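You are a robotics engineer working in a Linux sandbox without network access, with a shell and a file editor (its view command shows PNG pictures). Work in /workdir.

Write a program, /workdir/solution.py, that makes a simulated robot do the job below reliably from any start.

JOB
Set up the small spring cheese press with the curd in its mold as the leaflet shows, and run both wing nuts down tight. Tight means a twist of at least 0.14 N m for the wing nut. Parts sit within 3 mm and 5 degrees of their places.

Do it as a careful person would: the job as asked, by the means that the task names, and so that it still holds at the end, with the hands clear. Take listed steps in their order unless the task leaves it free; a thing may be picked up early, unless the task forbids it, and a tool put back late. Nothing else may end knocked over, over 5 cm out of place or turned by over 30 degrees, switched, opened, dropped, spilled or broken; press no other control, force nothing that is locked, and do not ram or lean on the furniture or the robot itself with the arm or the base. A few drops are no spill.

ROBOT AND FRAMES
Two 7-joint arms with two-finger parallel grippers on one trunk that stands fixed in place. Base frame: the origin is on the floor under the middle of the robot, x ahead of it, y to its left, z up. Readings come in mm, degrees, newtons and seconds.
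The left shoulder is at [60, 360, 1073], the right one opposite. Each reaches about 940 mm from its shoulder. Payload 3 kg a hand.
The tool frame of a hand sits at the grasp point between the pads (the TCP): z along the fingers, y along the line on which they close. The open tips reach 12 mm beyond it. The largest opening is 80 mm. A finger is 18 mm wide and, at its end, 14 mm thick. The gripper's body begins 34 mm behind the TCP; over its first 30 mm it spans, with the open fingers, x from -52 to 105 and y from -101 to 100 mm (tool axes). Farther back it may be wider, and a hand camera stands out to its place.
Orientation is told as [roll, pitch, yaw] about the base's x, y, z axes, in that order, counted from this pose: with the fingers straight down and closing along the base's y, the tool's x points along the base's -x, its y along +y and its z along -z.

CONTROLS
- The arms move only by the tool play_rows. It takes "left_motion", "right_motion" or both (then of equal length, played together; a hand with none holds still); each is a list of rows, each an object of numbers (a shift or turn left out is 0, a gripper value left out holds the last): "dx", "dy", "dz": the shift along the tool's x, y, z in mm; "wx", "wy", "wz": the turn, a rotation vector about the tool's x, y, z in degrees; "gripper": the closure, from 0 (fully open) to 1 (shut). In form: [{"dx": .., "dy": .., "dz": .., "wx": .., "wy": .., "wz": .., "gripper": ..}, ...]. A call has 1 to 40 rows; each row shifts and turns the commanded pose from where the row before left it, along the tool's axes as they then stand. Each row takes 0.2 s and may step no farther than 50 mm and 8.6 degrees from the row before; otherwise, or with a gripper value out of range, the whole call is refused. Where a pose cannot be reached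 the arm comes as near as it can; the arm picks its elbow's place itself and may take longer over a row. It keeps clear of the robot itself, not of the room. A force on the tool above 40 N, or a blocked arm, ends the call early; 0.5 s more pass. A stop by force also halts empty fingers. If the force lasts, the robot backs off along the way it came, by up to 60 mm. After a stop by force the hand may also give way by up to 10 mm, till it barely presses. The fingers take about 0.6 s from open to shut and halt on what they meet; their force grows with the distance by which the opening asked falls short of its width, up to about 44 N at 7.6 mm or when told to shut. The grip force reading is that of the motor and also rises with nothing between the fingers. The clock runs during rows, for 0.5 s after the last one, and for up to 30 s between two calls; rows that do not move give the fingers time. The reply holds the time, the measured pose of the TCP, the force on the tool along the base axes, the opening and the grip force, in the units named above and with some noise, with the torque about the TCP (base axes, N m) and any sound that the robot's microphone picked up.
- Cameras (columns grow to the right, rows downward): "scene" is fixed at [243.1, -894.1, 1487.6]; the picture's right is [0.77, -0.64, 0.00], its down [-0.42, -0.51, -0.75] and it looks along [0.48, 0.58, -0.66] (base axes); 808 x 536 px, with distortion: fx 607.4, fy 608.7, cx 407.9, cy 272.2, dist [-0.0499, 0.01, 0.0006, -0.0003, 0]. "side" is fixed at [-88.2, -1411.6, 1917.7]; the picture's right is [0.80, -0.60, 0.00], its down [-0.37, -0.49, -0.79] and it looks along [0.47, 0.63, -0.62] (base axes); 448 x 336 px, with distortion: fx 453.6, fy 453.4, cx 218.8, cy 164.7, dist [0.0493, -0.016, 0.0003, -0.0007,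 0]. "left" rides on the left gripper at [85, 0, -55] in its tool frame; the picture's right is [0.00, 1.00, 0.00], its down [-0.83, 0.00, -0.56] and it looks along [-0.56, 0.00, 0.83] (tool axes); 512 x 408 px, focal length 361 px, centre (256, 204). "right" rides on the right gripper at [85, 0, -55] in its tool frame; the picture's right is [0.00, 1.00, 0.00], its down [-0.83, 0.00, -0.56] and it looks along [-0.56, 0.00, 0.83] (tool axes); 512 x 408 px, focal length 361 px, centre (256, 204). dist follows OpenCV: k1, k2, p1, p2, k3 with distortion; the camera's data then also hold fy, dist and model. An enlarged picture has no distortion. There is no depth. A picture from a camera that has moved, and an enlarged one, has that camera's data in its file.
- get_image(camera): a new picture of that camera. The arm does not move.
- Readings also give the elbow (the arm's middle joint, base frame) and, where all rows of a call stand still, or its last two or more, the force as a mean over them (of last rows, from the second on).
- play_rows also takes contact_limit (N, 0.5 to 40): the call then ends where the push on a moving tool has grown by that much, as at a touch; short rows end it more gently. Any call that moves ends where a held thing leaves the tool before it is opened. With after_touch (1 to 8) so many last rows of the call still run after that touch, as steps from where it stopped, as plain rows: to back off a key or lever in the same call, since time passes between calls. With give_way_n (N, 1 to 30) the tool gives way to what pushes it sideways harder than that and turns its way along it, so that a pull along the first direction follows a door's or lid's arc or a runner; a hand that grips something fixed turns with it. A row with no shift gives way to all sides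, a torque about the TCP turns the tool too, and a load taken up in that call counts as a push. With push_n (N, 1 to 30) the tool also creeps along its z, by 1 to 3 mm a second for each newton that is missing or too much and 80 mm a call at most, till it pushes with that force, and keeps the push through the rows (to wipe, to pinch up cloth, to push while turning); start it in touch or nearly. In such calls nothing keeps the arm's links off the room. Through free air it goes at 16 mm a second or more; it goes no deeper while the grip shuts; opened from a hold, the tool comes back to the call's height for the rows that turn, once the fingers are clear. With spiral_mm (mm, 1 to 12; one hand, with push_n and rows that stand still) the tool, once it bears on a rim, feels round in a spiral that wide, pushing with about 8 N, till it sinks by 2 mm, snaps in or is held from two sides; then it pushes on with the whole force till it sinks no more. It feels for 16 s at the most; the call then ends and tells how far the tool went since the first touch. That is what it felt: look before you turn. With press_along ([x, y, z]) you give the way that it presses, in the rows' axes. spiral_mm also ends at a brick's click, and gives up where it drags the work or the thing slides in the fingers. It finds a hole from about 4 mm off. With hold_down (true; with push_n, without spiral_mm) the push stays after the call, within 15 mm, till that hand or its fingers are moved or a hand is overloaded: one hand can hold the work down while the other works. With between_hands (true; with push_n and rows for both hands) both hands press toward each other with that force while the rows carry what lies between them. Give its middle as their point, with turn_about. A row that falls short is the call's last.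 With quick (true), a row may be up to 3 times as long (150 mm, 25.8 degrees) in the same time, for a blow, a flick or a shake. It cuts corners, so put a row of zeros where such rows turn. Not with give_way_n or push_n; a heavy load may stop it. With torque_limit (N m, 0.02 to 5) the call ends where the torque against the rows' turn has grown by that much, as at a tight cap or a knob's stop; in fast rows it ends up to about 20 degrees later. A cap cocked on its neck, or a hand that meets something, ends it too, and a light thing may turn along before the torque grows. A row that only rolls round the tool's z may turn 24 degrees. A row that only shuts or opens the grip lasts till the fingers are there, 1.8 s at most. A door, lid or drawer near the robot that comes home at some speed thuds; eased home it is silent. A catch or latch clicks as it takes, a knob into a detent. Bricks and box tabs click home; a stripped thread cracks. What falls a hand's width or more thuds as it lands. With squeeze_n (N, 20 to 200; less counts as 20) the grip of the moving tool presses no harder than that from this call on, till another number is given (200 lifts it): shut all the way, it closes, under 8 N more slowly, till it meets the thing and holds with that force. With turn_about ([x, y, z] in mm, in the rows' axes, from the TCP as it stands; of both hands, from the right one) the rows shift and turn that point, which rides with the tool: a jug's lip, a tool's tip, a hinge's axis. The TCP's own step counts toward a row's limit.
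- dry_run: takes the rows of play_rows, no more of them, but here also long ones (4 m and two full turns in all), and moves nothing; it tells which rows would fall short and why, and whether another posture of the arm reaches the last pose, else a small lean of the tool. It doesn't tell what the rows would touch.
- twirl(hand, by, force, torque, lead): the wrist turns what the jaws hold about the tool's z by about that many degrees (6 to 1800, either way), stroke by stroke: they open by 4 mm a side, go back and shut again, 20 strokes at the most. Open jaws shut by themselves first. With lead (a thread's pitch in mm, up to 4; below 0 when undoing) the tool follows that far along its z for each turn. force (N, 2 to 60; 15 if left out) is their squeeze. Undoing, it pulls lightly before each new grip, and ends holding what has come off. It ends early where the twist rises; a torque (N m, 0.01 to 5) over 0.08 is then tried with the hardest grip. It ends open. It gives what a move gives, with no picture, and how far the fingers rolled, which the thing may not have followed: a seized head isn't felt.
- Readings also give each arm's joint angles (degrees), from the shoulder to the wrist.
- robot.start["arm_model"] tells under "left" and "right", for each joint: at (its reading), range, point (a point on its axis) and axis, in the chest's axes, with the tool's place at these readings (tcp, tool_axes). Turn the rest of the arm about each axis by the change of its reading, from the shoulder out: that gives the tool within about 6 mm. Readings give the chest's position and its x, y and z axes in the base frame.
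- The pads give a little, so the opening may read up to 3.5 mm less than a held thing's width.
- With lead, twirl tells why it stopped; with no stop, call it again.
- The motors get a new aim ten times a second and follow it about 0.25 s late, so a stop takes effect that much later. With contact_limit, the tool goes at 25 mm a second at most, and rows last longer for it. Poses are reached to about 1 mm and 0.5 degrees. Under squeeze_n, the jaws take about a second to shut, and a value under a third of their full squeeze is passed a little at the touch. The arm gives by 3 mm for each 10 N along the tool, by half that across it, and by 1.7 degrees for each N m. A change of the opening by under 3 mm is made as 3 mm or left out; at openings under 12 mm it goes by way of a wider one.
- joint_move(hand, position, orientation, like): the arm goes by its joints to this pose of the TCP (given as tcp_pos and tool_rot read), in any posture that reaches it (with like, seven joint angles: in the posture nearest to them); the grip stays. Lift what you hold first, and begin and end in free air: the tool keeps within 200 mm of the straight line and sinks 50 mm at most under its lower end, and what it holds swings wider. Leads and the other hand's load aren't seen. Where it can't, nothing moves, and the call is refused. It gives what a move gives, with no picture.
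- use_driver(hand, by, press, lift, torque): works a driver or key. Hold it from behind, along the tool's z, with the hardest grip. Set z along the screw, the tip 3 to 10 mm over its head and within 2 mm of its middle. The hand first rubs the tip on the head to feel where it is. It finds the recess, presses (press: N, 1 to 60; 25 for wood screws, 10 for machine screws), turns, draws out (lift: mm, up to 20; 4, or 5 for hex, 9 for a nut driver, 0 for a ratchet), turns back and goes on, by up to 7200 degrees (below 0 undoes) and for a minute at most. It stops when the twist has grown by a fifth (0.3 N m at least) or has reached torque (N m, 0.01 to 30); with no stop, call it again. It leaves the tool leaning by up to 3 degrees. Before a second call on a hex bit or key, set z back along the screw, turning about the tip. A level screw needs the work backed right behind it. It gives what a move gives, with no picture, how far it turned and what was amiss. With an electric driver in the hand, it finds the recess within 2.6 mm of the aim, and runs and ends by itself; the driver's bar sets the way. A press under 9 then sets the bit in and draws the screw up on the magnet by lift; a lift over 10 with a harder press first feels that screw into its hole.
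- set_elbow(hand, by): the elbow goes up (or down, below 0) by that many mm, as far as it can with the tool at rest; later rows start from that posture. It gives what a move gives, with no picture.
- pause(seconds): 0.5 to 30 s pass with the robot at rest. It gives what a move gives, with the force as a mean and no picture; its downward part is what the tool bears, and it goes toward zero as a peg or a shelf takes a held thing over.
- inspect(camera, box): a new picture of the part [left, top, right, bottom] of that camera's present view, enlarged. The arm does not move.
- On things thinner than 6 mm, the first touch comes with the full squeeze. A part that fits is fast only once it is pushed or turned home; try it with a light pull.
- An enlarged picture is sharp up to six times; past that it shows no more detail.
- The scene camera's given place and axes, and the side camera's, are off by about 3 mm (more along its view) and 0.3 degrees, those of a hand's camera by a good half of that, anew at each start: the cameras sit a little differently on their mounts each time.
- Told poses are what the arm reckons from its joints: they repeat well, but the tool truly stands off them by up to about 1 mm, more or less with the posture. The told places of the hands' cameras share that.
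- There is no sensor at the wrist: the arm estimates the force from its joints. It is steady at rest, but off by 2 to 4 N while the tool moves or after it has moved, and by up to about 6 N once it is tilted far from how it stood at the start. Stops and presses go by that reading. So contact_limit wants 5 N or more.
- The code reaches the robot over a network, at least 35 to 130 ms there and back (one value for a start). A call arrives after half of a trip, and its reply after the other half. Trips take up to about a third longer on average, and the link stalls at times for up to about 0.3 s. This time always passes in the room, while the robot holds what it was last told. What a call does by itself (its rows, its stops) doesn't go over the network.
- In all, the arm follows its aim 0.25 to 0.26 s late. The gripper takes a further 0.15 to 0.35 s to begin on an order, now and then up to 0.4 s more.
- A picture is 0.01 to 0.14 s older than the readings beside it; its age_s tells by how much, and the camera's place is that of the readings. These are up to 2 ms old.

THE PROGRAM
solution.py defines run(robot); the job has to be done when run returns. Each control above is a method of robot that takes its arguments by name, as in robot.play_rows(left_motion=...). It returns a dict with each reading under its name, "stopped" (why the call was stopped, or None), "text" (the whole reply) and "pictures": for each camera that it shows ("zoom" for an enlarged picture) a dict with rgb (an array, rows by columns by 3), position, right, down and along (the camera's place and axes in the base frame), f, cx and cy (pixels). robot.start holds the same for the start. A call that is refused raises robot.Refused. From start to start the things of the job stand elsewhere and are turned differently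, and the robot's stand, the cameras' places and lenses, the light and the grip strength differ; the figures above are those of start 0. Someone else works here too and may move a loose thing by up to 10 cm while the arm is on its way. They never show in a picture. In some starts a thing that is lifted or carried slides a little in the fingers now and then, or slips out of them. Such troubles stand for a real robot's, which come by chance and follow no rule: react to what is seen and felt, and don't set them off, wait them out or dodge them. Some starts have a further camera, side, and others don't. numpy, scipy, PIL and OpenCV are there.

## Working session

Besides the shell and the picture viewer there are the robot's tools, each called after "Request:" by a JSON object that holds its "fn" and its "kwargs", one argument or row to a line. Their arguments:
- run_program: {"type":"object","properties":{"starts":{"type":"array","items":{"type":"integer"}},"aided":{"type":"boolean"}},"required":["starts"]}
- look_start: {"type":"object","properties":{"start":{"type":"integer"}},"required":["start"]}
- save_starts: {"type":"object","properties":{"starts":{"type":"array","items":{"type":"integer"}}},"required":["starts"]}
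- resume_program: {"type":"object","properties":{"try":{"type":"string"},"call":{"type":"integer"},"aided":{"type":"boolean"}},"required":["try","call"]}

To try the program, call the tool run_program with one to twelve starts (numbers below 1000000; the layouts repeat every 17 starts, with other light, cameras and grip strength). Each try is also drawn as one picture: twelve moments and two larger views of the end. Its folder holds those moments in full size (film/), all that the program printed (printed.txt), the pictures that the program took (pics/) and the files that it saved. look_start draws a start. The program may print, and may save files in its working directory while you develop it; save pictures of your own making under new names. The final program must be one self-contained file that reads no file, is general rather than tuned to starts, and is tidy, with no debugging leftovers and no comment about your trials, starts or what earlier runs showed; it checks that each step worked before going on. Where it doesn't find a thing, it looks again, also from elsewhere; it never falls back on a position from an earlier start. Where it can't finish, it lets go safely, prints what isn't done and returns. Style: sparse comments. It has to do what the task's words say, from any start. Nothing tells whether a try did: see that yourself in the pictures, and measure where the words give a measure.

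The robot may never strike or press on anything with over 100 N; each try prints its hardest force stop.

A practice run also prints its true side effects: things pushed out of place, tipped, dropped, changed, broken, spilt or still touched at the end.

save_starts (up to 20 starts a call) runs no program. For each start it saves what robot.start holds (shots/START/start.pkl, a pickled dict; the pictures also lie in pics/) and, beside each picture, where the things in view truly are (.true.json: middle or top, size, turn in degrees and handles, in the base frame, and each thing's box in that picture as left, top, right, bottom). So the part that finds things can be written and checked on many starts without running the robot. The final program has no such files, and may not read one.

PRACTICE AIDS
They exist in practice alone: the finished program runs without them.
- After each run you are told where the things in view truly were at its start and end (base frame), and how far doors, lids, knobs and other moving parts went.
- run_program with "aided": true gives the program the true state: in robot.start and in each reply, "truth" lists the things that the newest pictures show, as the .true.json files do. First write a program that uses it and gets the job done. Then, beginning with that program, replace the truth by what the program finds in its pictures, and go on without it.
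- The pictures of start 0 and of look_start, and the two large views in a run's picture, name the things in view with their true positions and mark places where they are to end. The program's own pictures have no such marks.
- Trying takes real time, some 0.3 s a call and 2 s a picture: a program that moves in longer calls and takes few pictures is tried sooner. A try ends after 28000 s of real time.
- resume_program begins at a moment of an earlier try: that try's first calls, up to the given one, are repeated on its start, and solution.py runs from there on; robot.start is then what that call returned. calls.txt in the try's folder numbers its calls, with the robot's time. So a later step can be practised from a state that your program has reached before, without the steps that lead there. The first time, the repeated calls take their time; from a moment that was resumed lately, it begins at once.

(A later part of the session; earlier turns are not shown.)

View /workdir/runs/002_start0/pics/001_zoom.png

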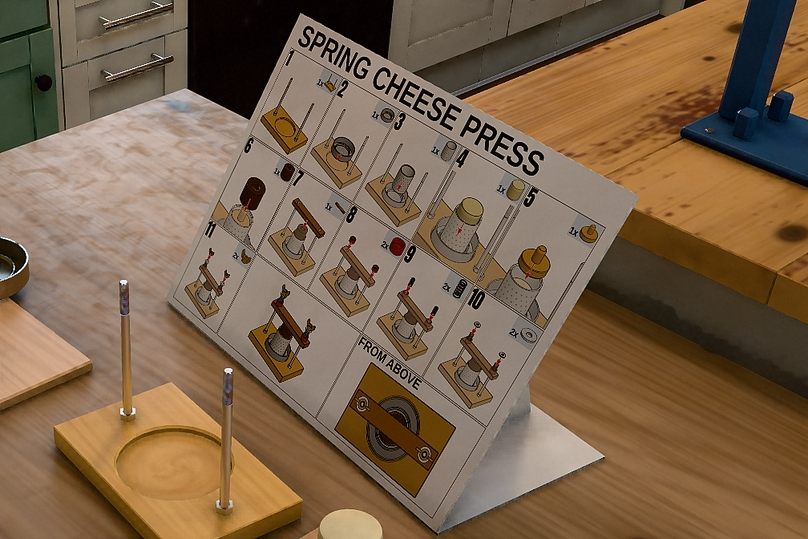

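View /workdir/runs/002_start0/pics/002_zoom.png

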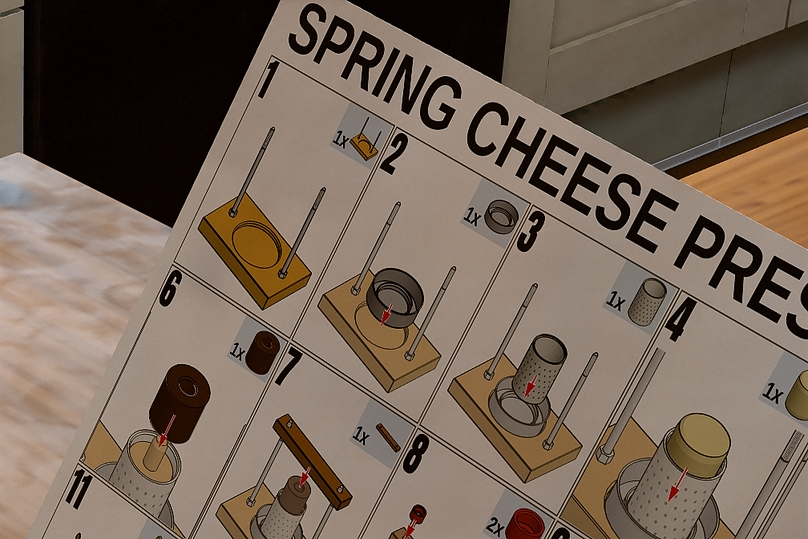

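View /workdir/runs/002_start0/pics/003_zoom.png

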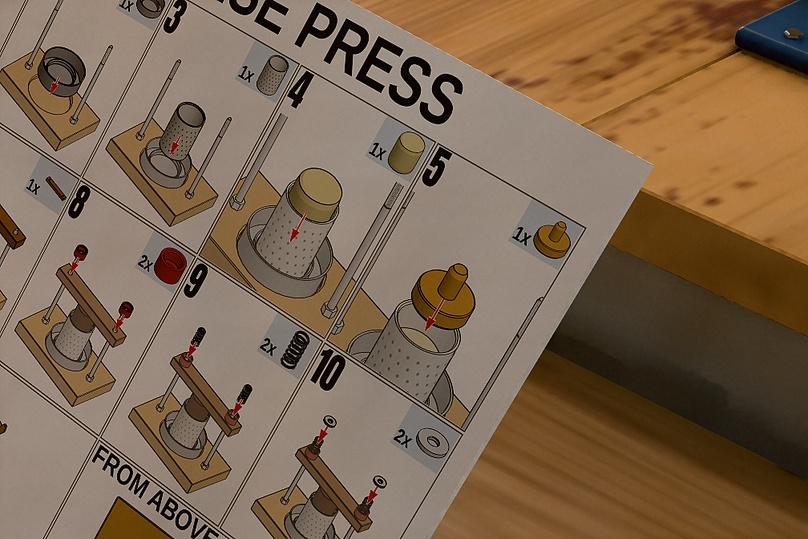

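View /workdir/runs/002_start0/pics/004_zoom.png

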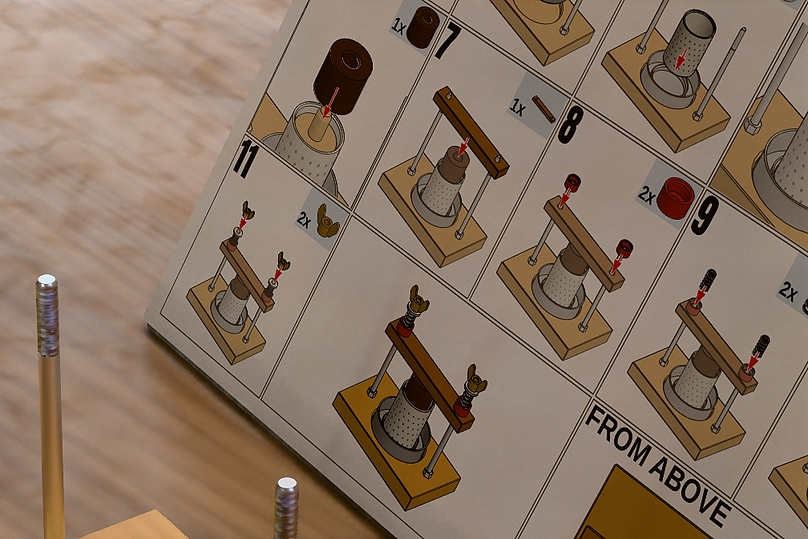

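View /workdir/runs/002_start0/pics/005_zoom.png

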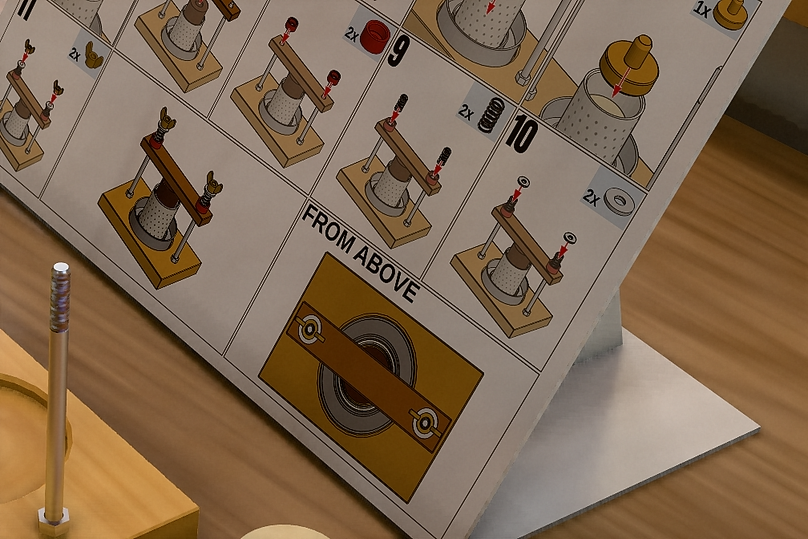

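View /workdir/runs/002_start0/pics/006_zoom.png

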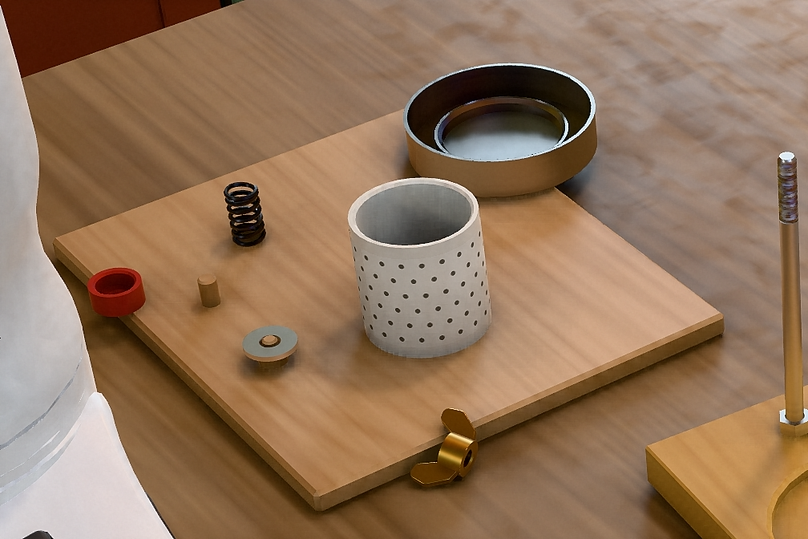

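View /workdir/runs/002_start0/pics/007_zoom.png

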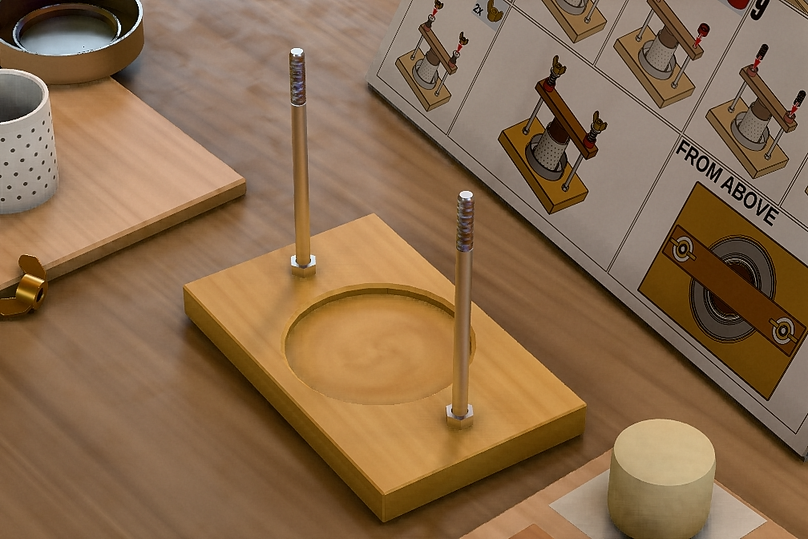

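View /workdir/runs/002_start0/pics/008_zoom.png

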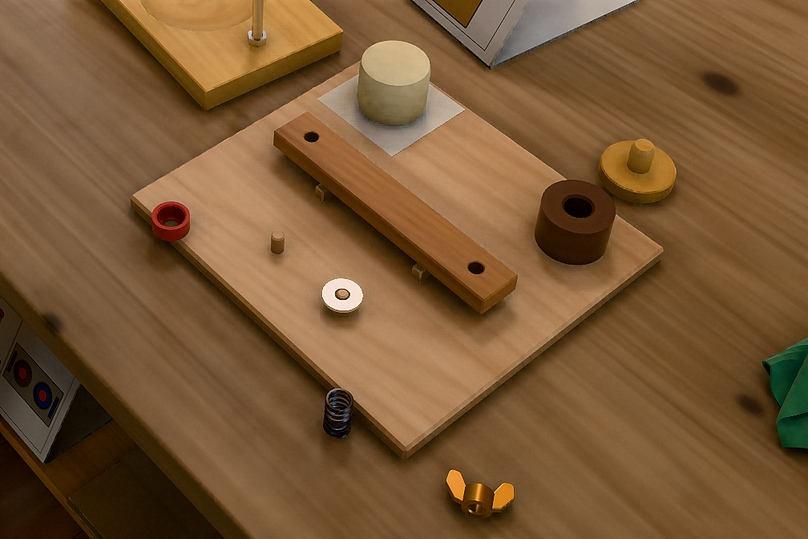

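View /workdir/runs/002_start0/film.png

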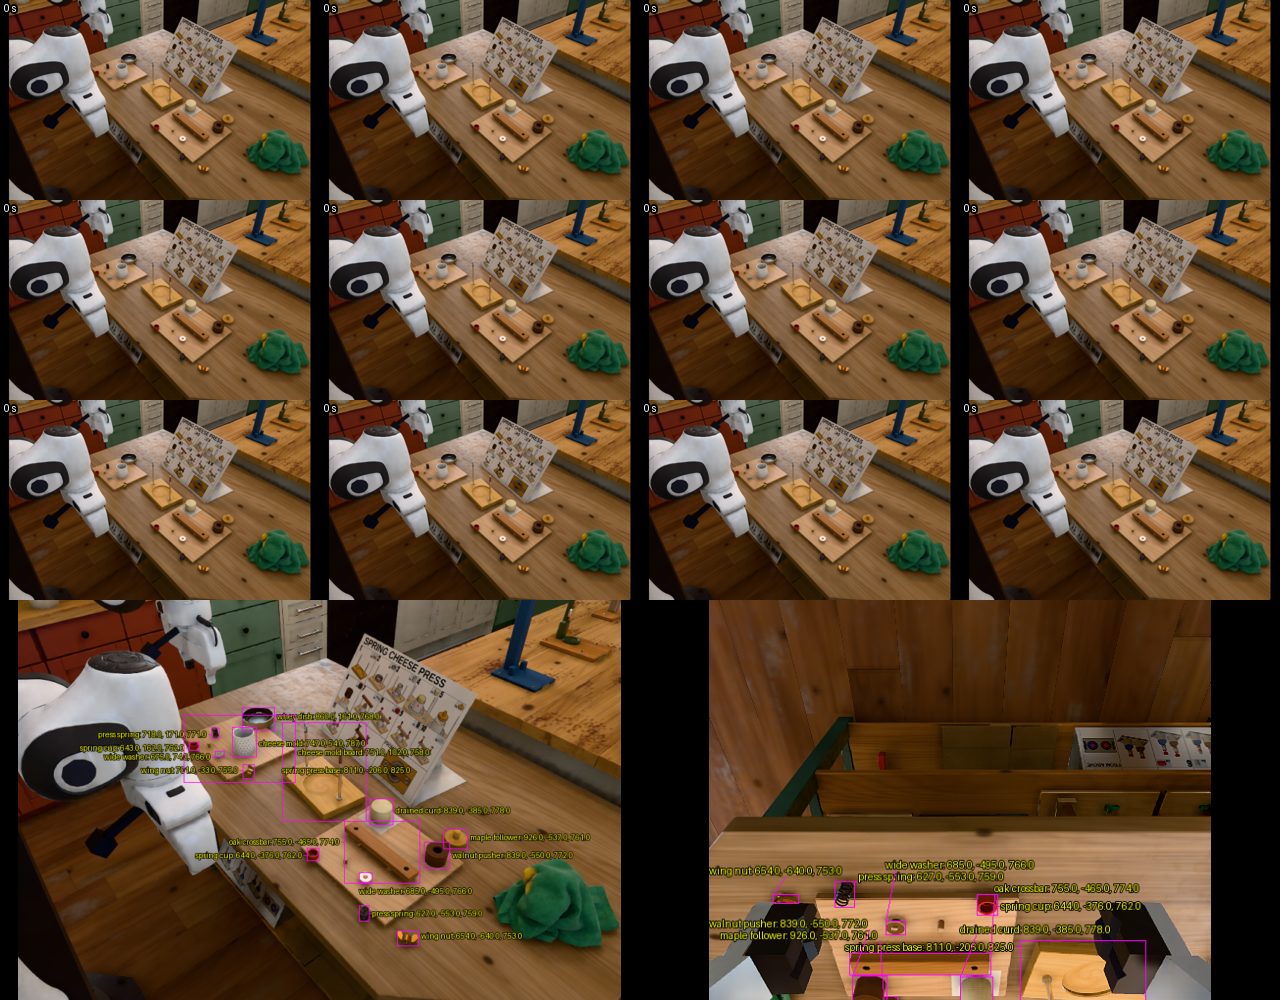

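```bash
cd /workdir; mkdir -p dev; cat > dev/truth.py <<'EOF'
import json
def truth(s):
    things={}
    for c in ['scene','side','left','right']:
        try: d=json.load(open(f'/workdir/shots/{s}/pics/000_{c}.true.json'))
        except: continue
        for t in d['things']:
            things[(t['name'],tuple(t['centre']))]=t
    return [things[k] for k in sorted(things)]
EOF
python3 - <<'EOF'
import sys; sys.path.insert(0,'dev')
from truth import truth
import pickle, cv2, numpy as np
from collections import defaultdict
by=defaultdict(list)
for s in range(17):
    d=pickle.load(open(f'shots/{s}/start.pkl','rb'))
    print(s,d['left_tcp_pos'],d['left_tool_rot'],d['right_tcp_pos'],d['right_tool_rot'],d['chest position'],list(d['pictures']),d['pictures']['scene']['position'], len(truth(s)))
    for t in truth(s):
        by[t['name']].append(f"{s}:({int(t['centre'][0])},{int(t['centre'][1])},{int(t['centre'][2])} y{int(t['yaw'])}"+(f" T{t['tilt']}" if t['tilt'] else '')+")")
for k,v in by.items(): print(k,' '.join(v))
ims=[cv2.imread(f'shots/{s}/pics/000_scene.png') for s in range(17)]
for j in range(3):
    t=[cv2.putText(im.copy(),str(j*6+i),(10,30),0,1,(0,255,255),2) for i,im in enumerate(ims[j*6:j*6+6])]
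    while len(t)<6:t.append(np.zeros_like(t[0]))
    cv2.imwrite(f'dev/m{j}.png',np.vstack([np.hstack(t[i*2:i*2+2]) for i in range(3)]))
EOF
```

```text
0 [618.3, -26.4, 1063.8] [0.1, -0.1, -0.4] [369.5, -410.8, 1003.9] [0.0, 0.0, 0.0] [0.1, 0.1, 1073.1] ['scene', 'right', 'left', 'side'] [ 243.1 -894.1 1487.6] 16
1 [683.3, 47.7, 1037.2] [0.1, 0.0, 0.1] [411.7, -406.2, 1016.2] [0.0, 0.0, 0.0] [0.1, -0.1, 1072.9] ['scene', 'right', 'left', 'side'] [ 286.9 -999.6 1094.6] 16
2 [630.6, 120.1, 1047.4] [0.0, 0.0, 0.0] [264.6, -726.5, 1025.5] [0.0, 0.0, 0.0] [-0.1, -0.1, 1072.9] ['scene', 'right', 'left', 'side'] [  402.9 -1151.4  1442.2] 16
3 [629.3, -14.7, 1083.3] [0.0, 0.0, 0.0] [423.6, -456.1, 1015.2] [0.0, 0.0, 0.0] [0.0, 0.1, 1073.1] ['scene', 'right', 'left', 'side'] [  264.3 -1170.1  1631. ] 16
4 [560.6, -16.2, 996.1] [0.0, 0.0, 0.0] [246.1, -736.4, 1017.9] [0.0, 0.0, 0.0] [-0.2, 0.1, 1073.0] ['scene', 'right', 'left', 'side'] [ 386.   148.5 2285.7] 16
5 [645.2, 39.4, 1080.9] [0.0, 0.0, -0.1] [420.0, -419.8, 993.8] [0.0, -0.1, 0.1] [0.1, 0.0, 1073.1] ['scene', 'right', 'left', 'side'] [ 400.5 -369.6 1814.6] 16
6 [405.9, 60.4, 1096.1] [0.0, 0.0, 0.0] [250.0, -734.9, 1013.8] [0.0, 0.0, -0.1] [0.1, 0.1, 1073.0] ['scene', 'right', 'left', 'side'] [ 371.6 -550.6 1935.5] 15
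7 [405.9, 61.3, 1072.6] [0.0, 0.0, 0.0] [448.4, -436.3, 1092.8] [0.0, 0.0, 0.0] [-0.1, 0.0, 1073.0] ['scene', 'right', 'left', 'side'] [ 401.9 -114.4 1814.1] 16
8 [658.6, 25.2, 1058.9] [0.0, -0.1, 0.0] [447.3, -395.5, 1088.3] [0.0, 0.0, 0.0] [-0.2, 0.1, 1073.0] ['scene', 'right', 'left', 'side'] [ 498.9 -166.9 1849.5] 16
9 [617.6, 27.2, 1090.5] [0.0, 0.0, 0.0] [423.7, -445.7, 1047.8] [0.0, 0.0, 0.0] [-0.1, 0.0, 1072.9] ['scene', 'right', 'left', 'side'] [ 538.  -886.8 1555.4] 16
10 [482.7, 47.8, 1038.3] [0.0, 0.0, 0.0] [391.5, -369.6, 1056.1] [0.0, -0.1, -0.2] [0.1, -0.1, 1073.0] ['scene', 'right', 'left', 'side'] [ 587.5   41.9 1823.9] 16
11 [438.7, 541.4, 1074.5] [0.1, 0.1, -0.2] [267.6, -724.7, 1005.5] [0.0, 0.0, 0.0] [0.2, -0.1, 1073.0] ['scene', 'right', 'left', 'side'] [ 397.  -196.6 2091.8] 15
12 [668.1, 21.0, 1000.7] [-0.1, 0.0, 0.0] [506.1, -449.5, 1000.3] [0.0, 0.0, 0.0] [0.1, 0.0, 1072.9] ['scene', 'right', 'left', 'side'] [ 626.9 -777.4 1556.1] 16
13 [484.9, -12.2, 1093.5] [0.0, 0.0, 0.0] [252.3, -734.0, 992.8] [-0.1, 0.0, 0.0] [0.0, -0.1, 1073.0] ['scene', 'right', 'left', 'side'] [ 366.9   -6.4 1934.7] 16
14 [671.4, 137.1, 1066.5] [0.0, 0.0, 0.0] [482.7, -343.5, 1007.6] [-0.1, 0.1, 0.1] [-0.1, -0.2, 1073.2] ['scene', 'right', 'left', 'side'] [ 491.3 -230.9 1806.7] 16
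15 [577.4, 36.5, 1003.1] [0.0, 0.0, -0.1] [446.2, -363.7, 1052.5] [0.0, 0.1, 0.0] [0.0, 0.0, 1072.8] ['scene', 'right', 'left', 'side'] [ 475.9 -336.  1828. ] 16
16 [559.3, 102.7, 1074.6] [0.0, 0.0, 0.0] [504.2, -342.6, 1052.4] [-0.2, -0.1, 0.2] [0.0, 0.1, 1073.0] ['scene', 'right', 'left', 'side'] [ 464.2 -231.8 1791.1] 16
cheese mold 0:(747,54,787 y94) 1:(759,94,787 y-62) 2:(791,50,787 y-72) 3:(800,15,787 y-90) 4:(755,43,787 y47) 5:(800,15,787 y-90) 6:(798,50,787 y133) 7:(753,102,787 y-82) 8:(766,28,787 y4) 9:(748,24,787 y111) 10:(800,15,787 y-90) 11:(800,65,787 y-90) 12:(761,88,787 y168) 13:(806,35,787 y31) 14:(762,72,787 y115) 15:(781,46,787 y25) 16:(800,65,787 y-90)
cheese mold board 0:(751,102,758 y-91) 1:(760,135,758 y-90) 2:(775,101,758 y-92) 3:(760,85,758 y-90) 4:(762,86,758 y-90) 5:(760,85,758 y-90) 7:(703,166,758 y-82) 8:(760,85,758 y-90) 9:(760,85,758 y-90) 10:(760,85,758 y-90) 12:(760,135,758 y-90) 13:(760,85,758 y-90) 14:(760,135,758 y-90) 15:(764,85,758 y-90) 16:(760,135,758 y-90)
drained curd 0:(839,-385,778 y-90) 1:(839,-335,778 y-90) 2:(839,-385,778 y-90) 3:(839,-385,778 y-90) 4:(843,-393,778 y-89) 5:(839,-385,778 y-90) 6:(839,-385,778 y-90) 7:(839,-335,778 y-90) 8:(839,-385,778 y-90) 9:(839,-385,778 y-90) 10:(839,-385,778 y-90) 11:(839,-335,778 y-90) 12:(843,-347,778 y-91) 13:(839,-385,778 y-90) 14:(923,-320,766 y-115) 15:(839,-385,778 y-90) 16:(839,-335,778 y-90)
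maple follower 0:(926,-537,761 y36) 1:(917,-390,761 y162) 2:(839,-470,773 y-90) 3:(827,-531,773 y-79) 4:(845,-528,773 y59) 5:(860,-523,773 y-103) 6:(920,-418,761 y-68) 7:(913,-507,761 y-11) 8:(915,-464,761 y37) 9:(904,-431,767 y-1 T15) 10:(901,-562,767 y10 T17) 11:(845,-507,773 y-84) 12:(866,-427,773 y-92) 13:(821,-524,773 y46) 14:(820,-381,773 y-20) 15:(923,-423,761 y-152) 16:(810,-431,773 y-178)
oak crossbar 0:(755,-465,774 y-90) 1:(755,-415,774 y-90) 2:(755,-465,774 y-90) 3:(755,-465,774 y-90) 4:(760,-474,774 y-89) 5:(755,-465,774 y-90) 6:(755,-465,774 y-90) 7:(755,-415,774 y-90) 8:(755,-465,774 y-90) 9:(755,-465,774 y-90) 10:(755,-465,774 y-90) 11:(755,-415,774 y-90) 12:(758,-426,774 y-91) 13:(755,-465,774 y-90) 14:(755,-415,774 y-90) 15:(755,-465,774 y-90) 16:(755,-415,774 y-90)
press spring 0:(627,-553,759 y-134) 0:(718,171,771 y-9) 1:(633,224,759 y-15) 1:(653,-388,771 y-98) 2:(626,-416,759 y121) 2:(629,197,759 y-108) 3:(655,-419,771 y-118) 3:(741,70,771 y-29) 4:(634,62,753 y-87 T90) 4:(691,-414,771 y-89) 5:(662,138,771 y-28) 5:(670,-624,759 y41) 6:(714,-585,771 y-4) 6:(886,164,759 y-50) 7:(646,205,771 y-168) 7:(679,-523,771 y-158) 8:(705,114,771 y111) 8:(726,-615,759 y-118) 9:(649,-629,759 y172) 9:(723,199,771 y121) 10:(730,-617,759 y135) 10:(896,132,759 y-92) 11:(623,188,759 y145) 11:(712,-397,771 y-158) 12:(685,-407,771 y-158) 12:(896,115,759 y-99) 13:(621,-524,759 y-78) 13:(695,211,771 y-175) 14:(630,260,759 y-40) 14:(683,-558,759 y-63) 15:(616,-554,753 y90 T90) 15:(753,140,771 y70) 16:(630,-408,759 y-25) 16:(651,214,771 y-138)
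spring cup 0:(643,162,762 y-107) 0:(644,-376,762 y163) 1:(623,125,750 y60) 1:(670,-310,762 y-170) 2:(688,175,762 y-85) 2:(707,-397,762 y105) 3:(685,-375,762 y-90) 3:(706,234,757 y179 T90) 4:(686,194,762 y159) 4:(793,-617,757 y-5 T90) 5:(638,76,756 y127 T31) 5:(685,-375,762 y-90) 6:(627,88,750 y115) 6:(685,-375,762 y-90) 7:(658,-321,762 y-23) 7:(690,193,762 y-87) 8:(702,-388,762 y-91) 8:(899,88,750 y-163) 9:(639,206,756 y96 T33) 9:(645,-394,762 y142) 10:(623,136,750 y99) 10:(708,-374,762 y18) 11:(708,-326,762 y-10) 11:(883,233,756 y-29 T32) 12:(647,-338,762 y172) 12:(842,119,762 y141) 13:(633,119,750 y103) 13:(641,-387,762 y2) 14:(658,168,762 y-116) 14:(705,-347,762 y153) 15:(658,-382,762 y-65) 15:(753,198,762 y-25) 16:(640,149,756 y-146 T35) 16:(808,-525,762 y32)
spring press base 0:(811,-206,825 y-97) 1:(797,-119,825 y-3) 2:(864,-122,825 y-3) 3:(814,-200,825 y-87) 4:(779,-197,825 y-165) 5:(816,-192,825 y5) 6:(850,-209,825 y176) 7:(734,-189,825 y-12) 8:(797,-173,825 y-92) 9:(829,-213,825 y150) 10:(795,-231,825 y-164) 11:(812,-172,825 y-10) 12:(812,-203,825 y4) 13:(840,-191,825 y-176) 14:(797,-135,825 y21) 15:(818,-199,825 y-78) 16:(823,-140,825 y73)
walnut pusher 0:(839,-550,772 y-90) 1:(915,-484,760 y170) 2:(931,-421,760 y-154) 3:(923,-520,760 y13) 4:(934,-460,760 y67) 5:(931,-485,760 y78) 6:(819,-512,772 y94) 7:(926,-419,760 y-30) 8:(894,-553,767 y-155 T23) 9:(923,-539,760 y-24) 10:(929,-437,760 y-27) 11:(919,-475,760 y-158) 12:(938,-416,760 y70) 13:(926,-481,760 y-170) 14:(910,-482,760 y25) 15:(819,-484,772 y101) 16:(869,-511,772 y19)
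whey dish 0:(860,161,768 y178) 1:(869,241,768 y70) 2:(841,180,768 y98) 3:(846,130,768 y-143) 4:(806,185,768 y77) 5:(820,188,768 y-120) 6:(774,211,768 y153) 7:(816,252,765 y-6 T12) 8:(825,205,768 y-59) 9:(823,155,768 y-123) 10:(799,167,768 y139) 11:(738,237,768 y19) 12:(815,228,768 y-27) 13:(790,157,768 y174) 14:(904,112,763 y129 T9) 15:(836,187,768 y86) 16:(745,203,768 y-2)
wide washer 0:(675,74,766 y-91) 0:(685,-495,766 y-90) 1:(685,-445,766 y-90) 1:(685,105,766 y-90) 2:(685,-495,766 y-90) 2:(699,74,766 y-92) 3:(685,-495,766 y-90) 3:(685,55,766 y-90) 4:(687,55,766 y-90) 4:(690,-505,766 y-89) 5:(685,-495,766 y-90) 5:(685,55,766 y-90) 6:(685,-495,766 y-90) 6:(685,55,766 y-90) 7:(633,126,766 y-82) 7:(685,-445,766 y-90) 8:(685,-495,766 y-90) 8:(685,55,766 y-90) 9:(685,-495,766 y-90) 9:(685,55,766 y-90) 10:(685,-495,766 y-90) 10:(685,55,766 y-90) 11:(685,-445,766 y-90) 11:(685,105,766 y-90) 12:(685,105,766 y-90) 12:(688,-455,766 y-91) 13:(685,-495,766 y-90) 13:(685,55,766 y-90) 14:(685,-445,766 y-90) 14:(685,105,766 y-90) 15:(685,-495,766 y-90) 15:(689,55,766 y-90) 16:(685,-445,766 y-90) 16:(685,105,766 y-90)
wing nut 0:(654,-640,753 y124 T90) 0:(701,-33,755 y-156 T80) 1:(629,-553,753 y-95 T90) 1:(751,10,765 y-4 T90) 2:(666,-78,753 y86 T90) 2:(702,-624,753 y65 T90) 3:(673,-625,753 y-67 T90) 3:(694,-78,753 y-146 T90) 4:(640,-17,754 y-150 T97) 4:(646,-546,765 y-61 T90) 5:(723,-14,765 y-21 T90) 5:(749,-610,753 y-41 T90) 6:(622,-609,753 y38 T90) 6:(680,-233,753 y170 T90) 7:(631,-444,755 y3 T89) 7:(679,49,765 y76 T90) 8:(632,-618,753 y27 T90) 8:(653,-29,765 y37 T90) 9:(625,-561,753 y-61 T90) 9:(750,-45,765 y4 T90) 10:(641,-581,765 y-135 T90) 10:(685,-57,753 y-11 T90) 11:(727,-10,752 y-30 T124) 11:(734,-563,752 y64 T124) 12:(637,-509,755 y69 T77) 12:(714,6,765 y-69 T90) 13:(673,-91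,753 y99 T90) 13:(678,-624,753 y-126 T90) 14:(620,-385,755 y84) 14:(696,51,765 y89 T90) 15:(631,-612,753 y-64 T90) 15:(652,-124,753 y-11 T90) 16:(650,-493,764 y109 T124) 16:(667,-7,754 y148 T84)
```

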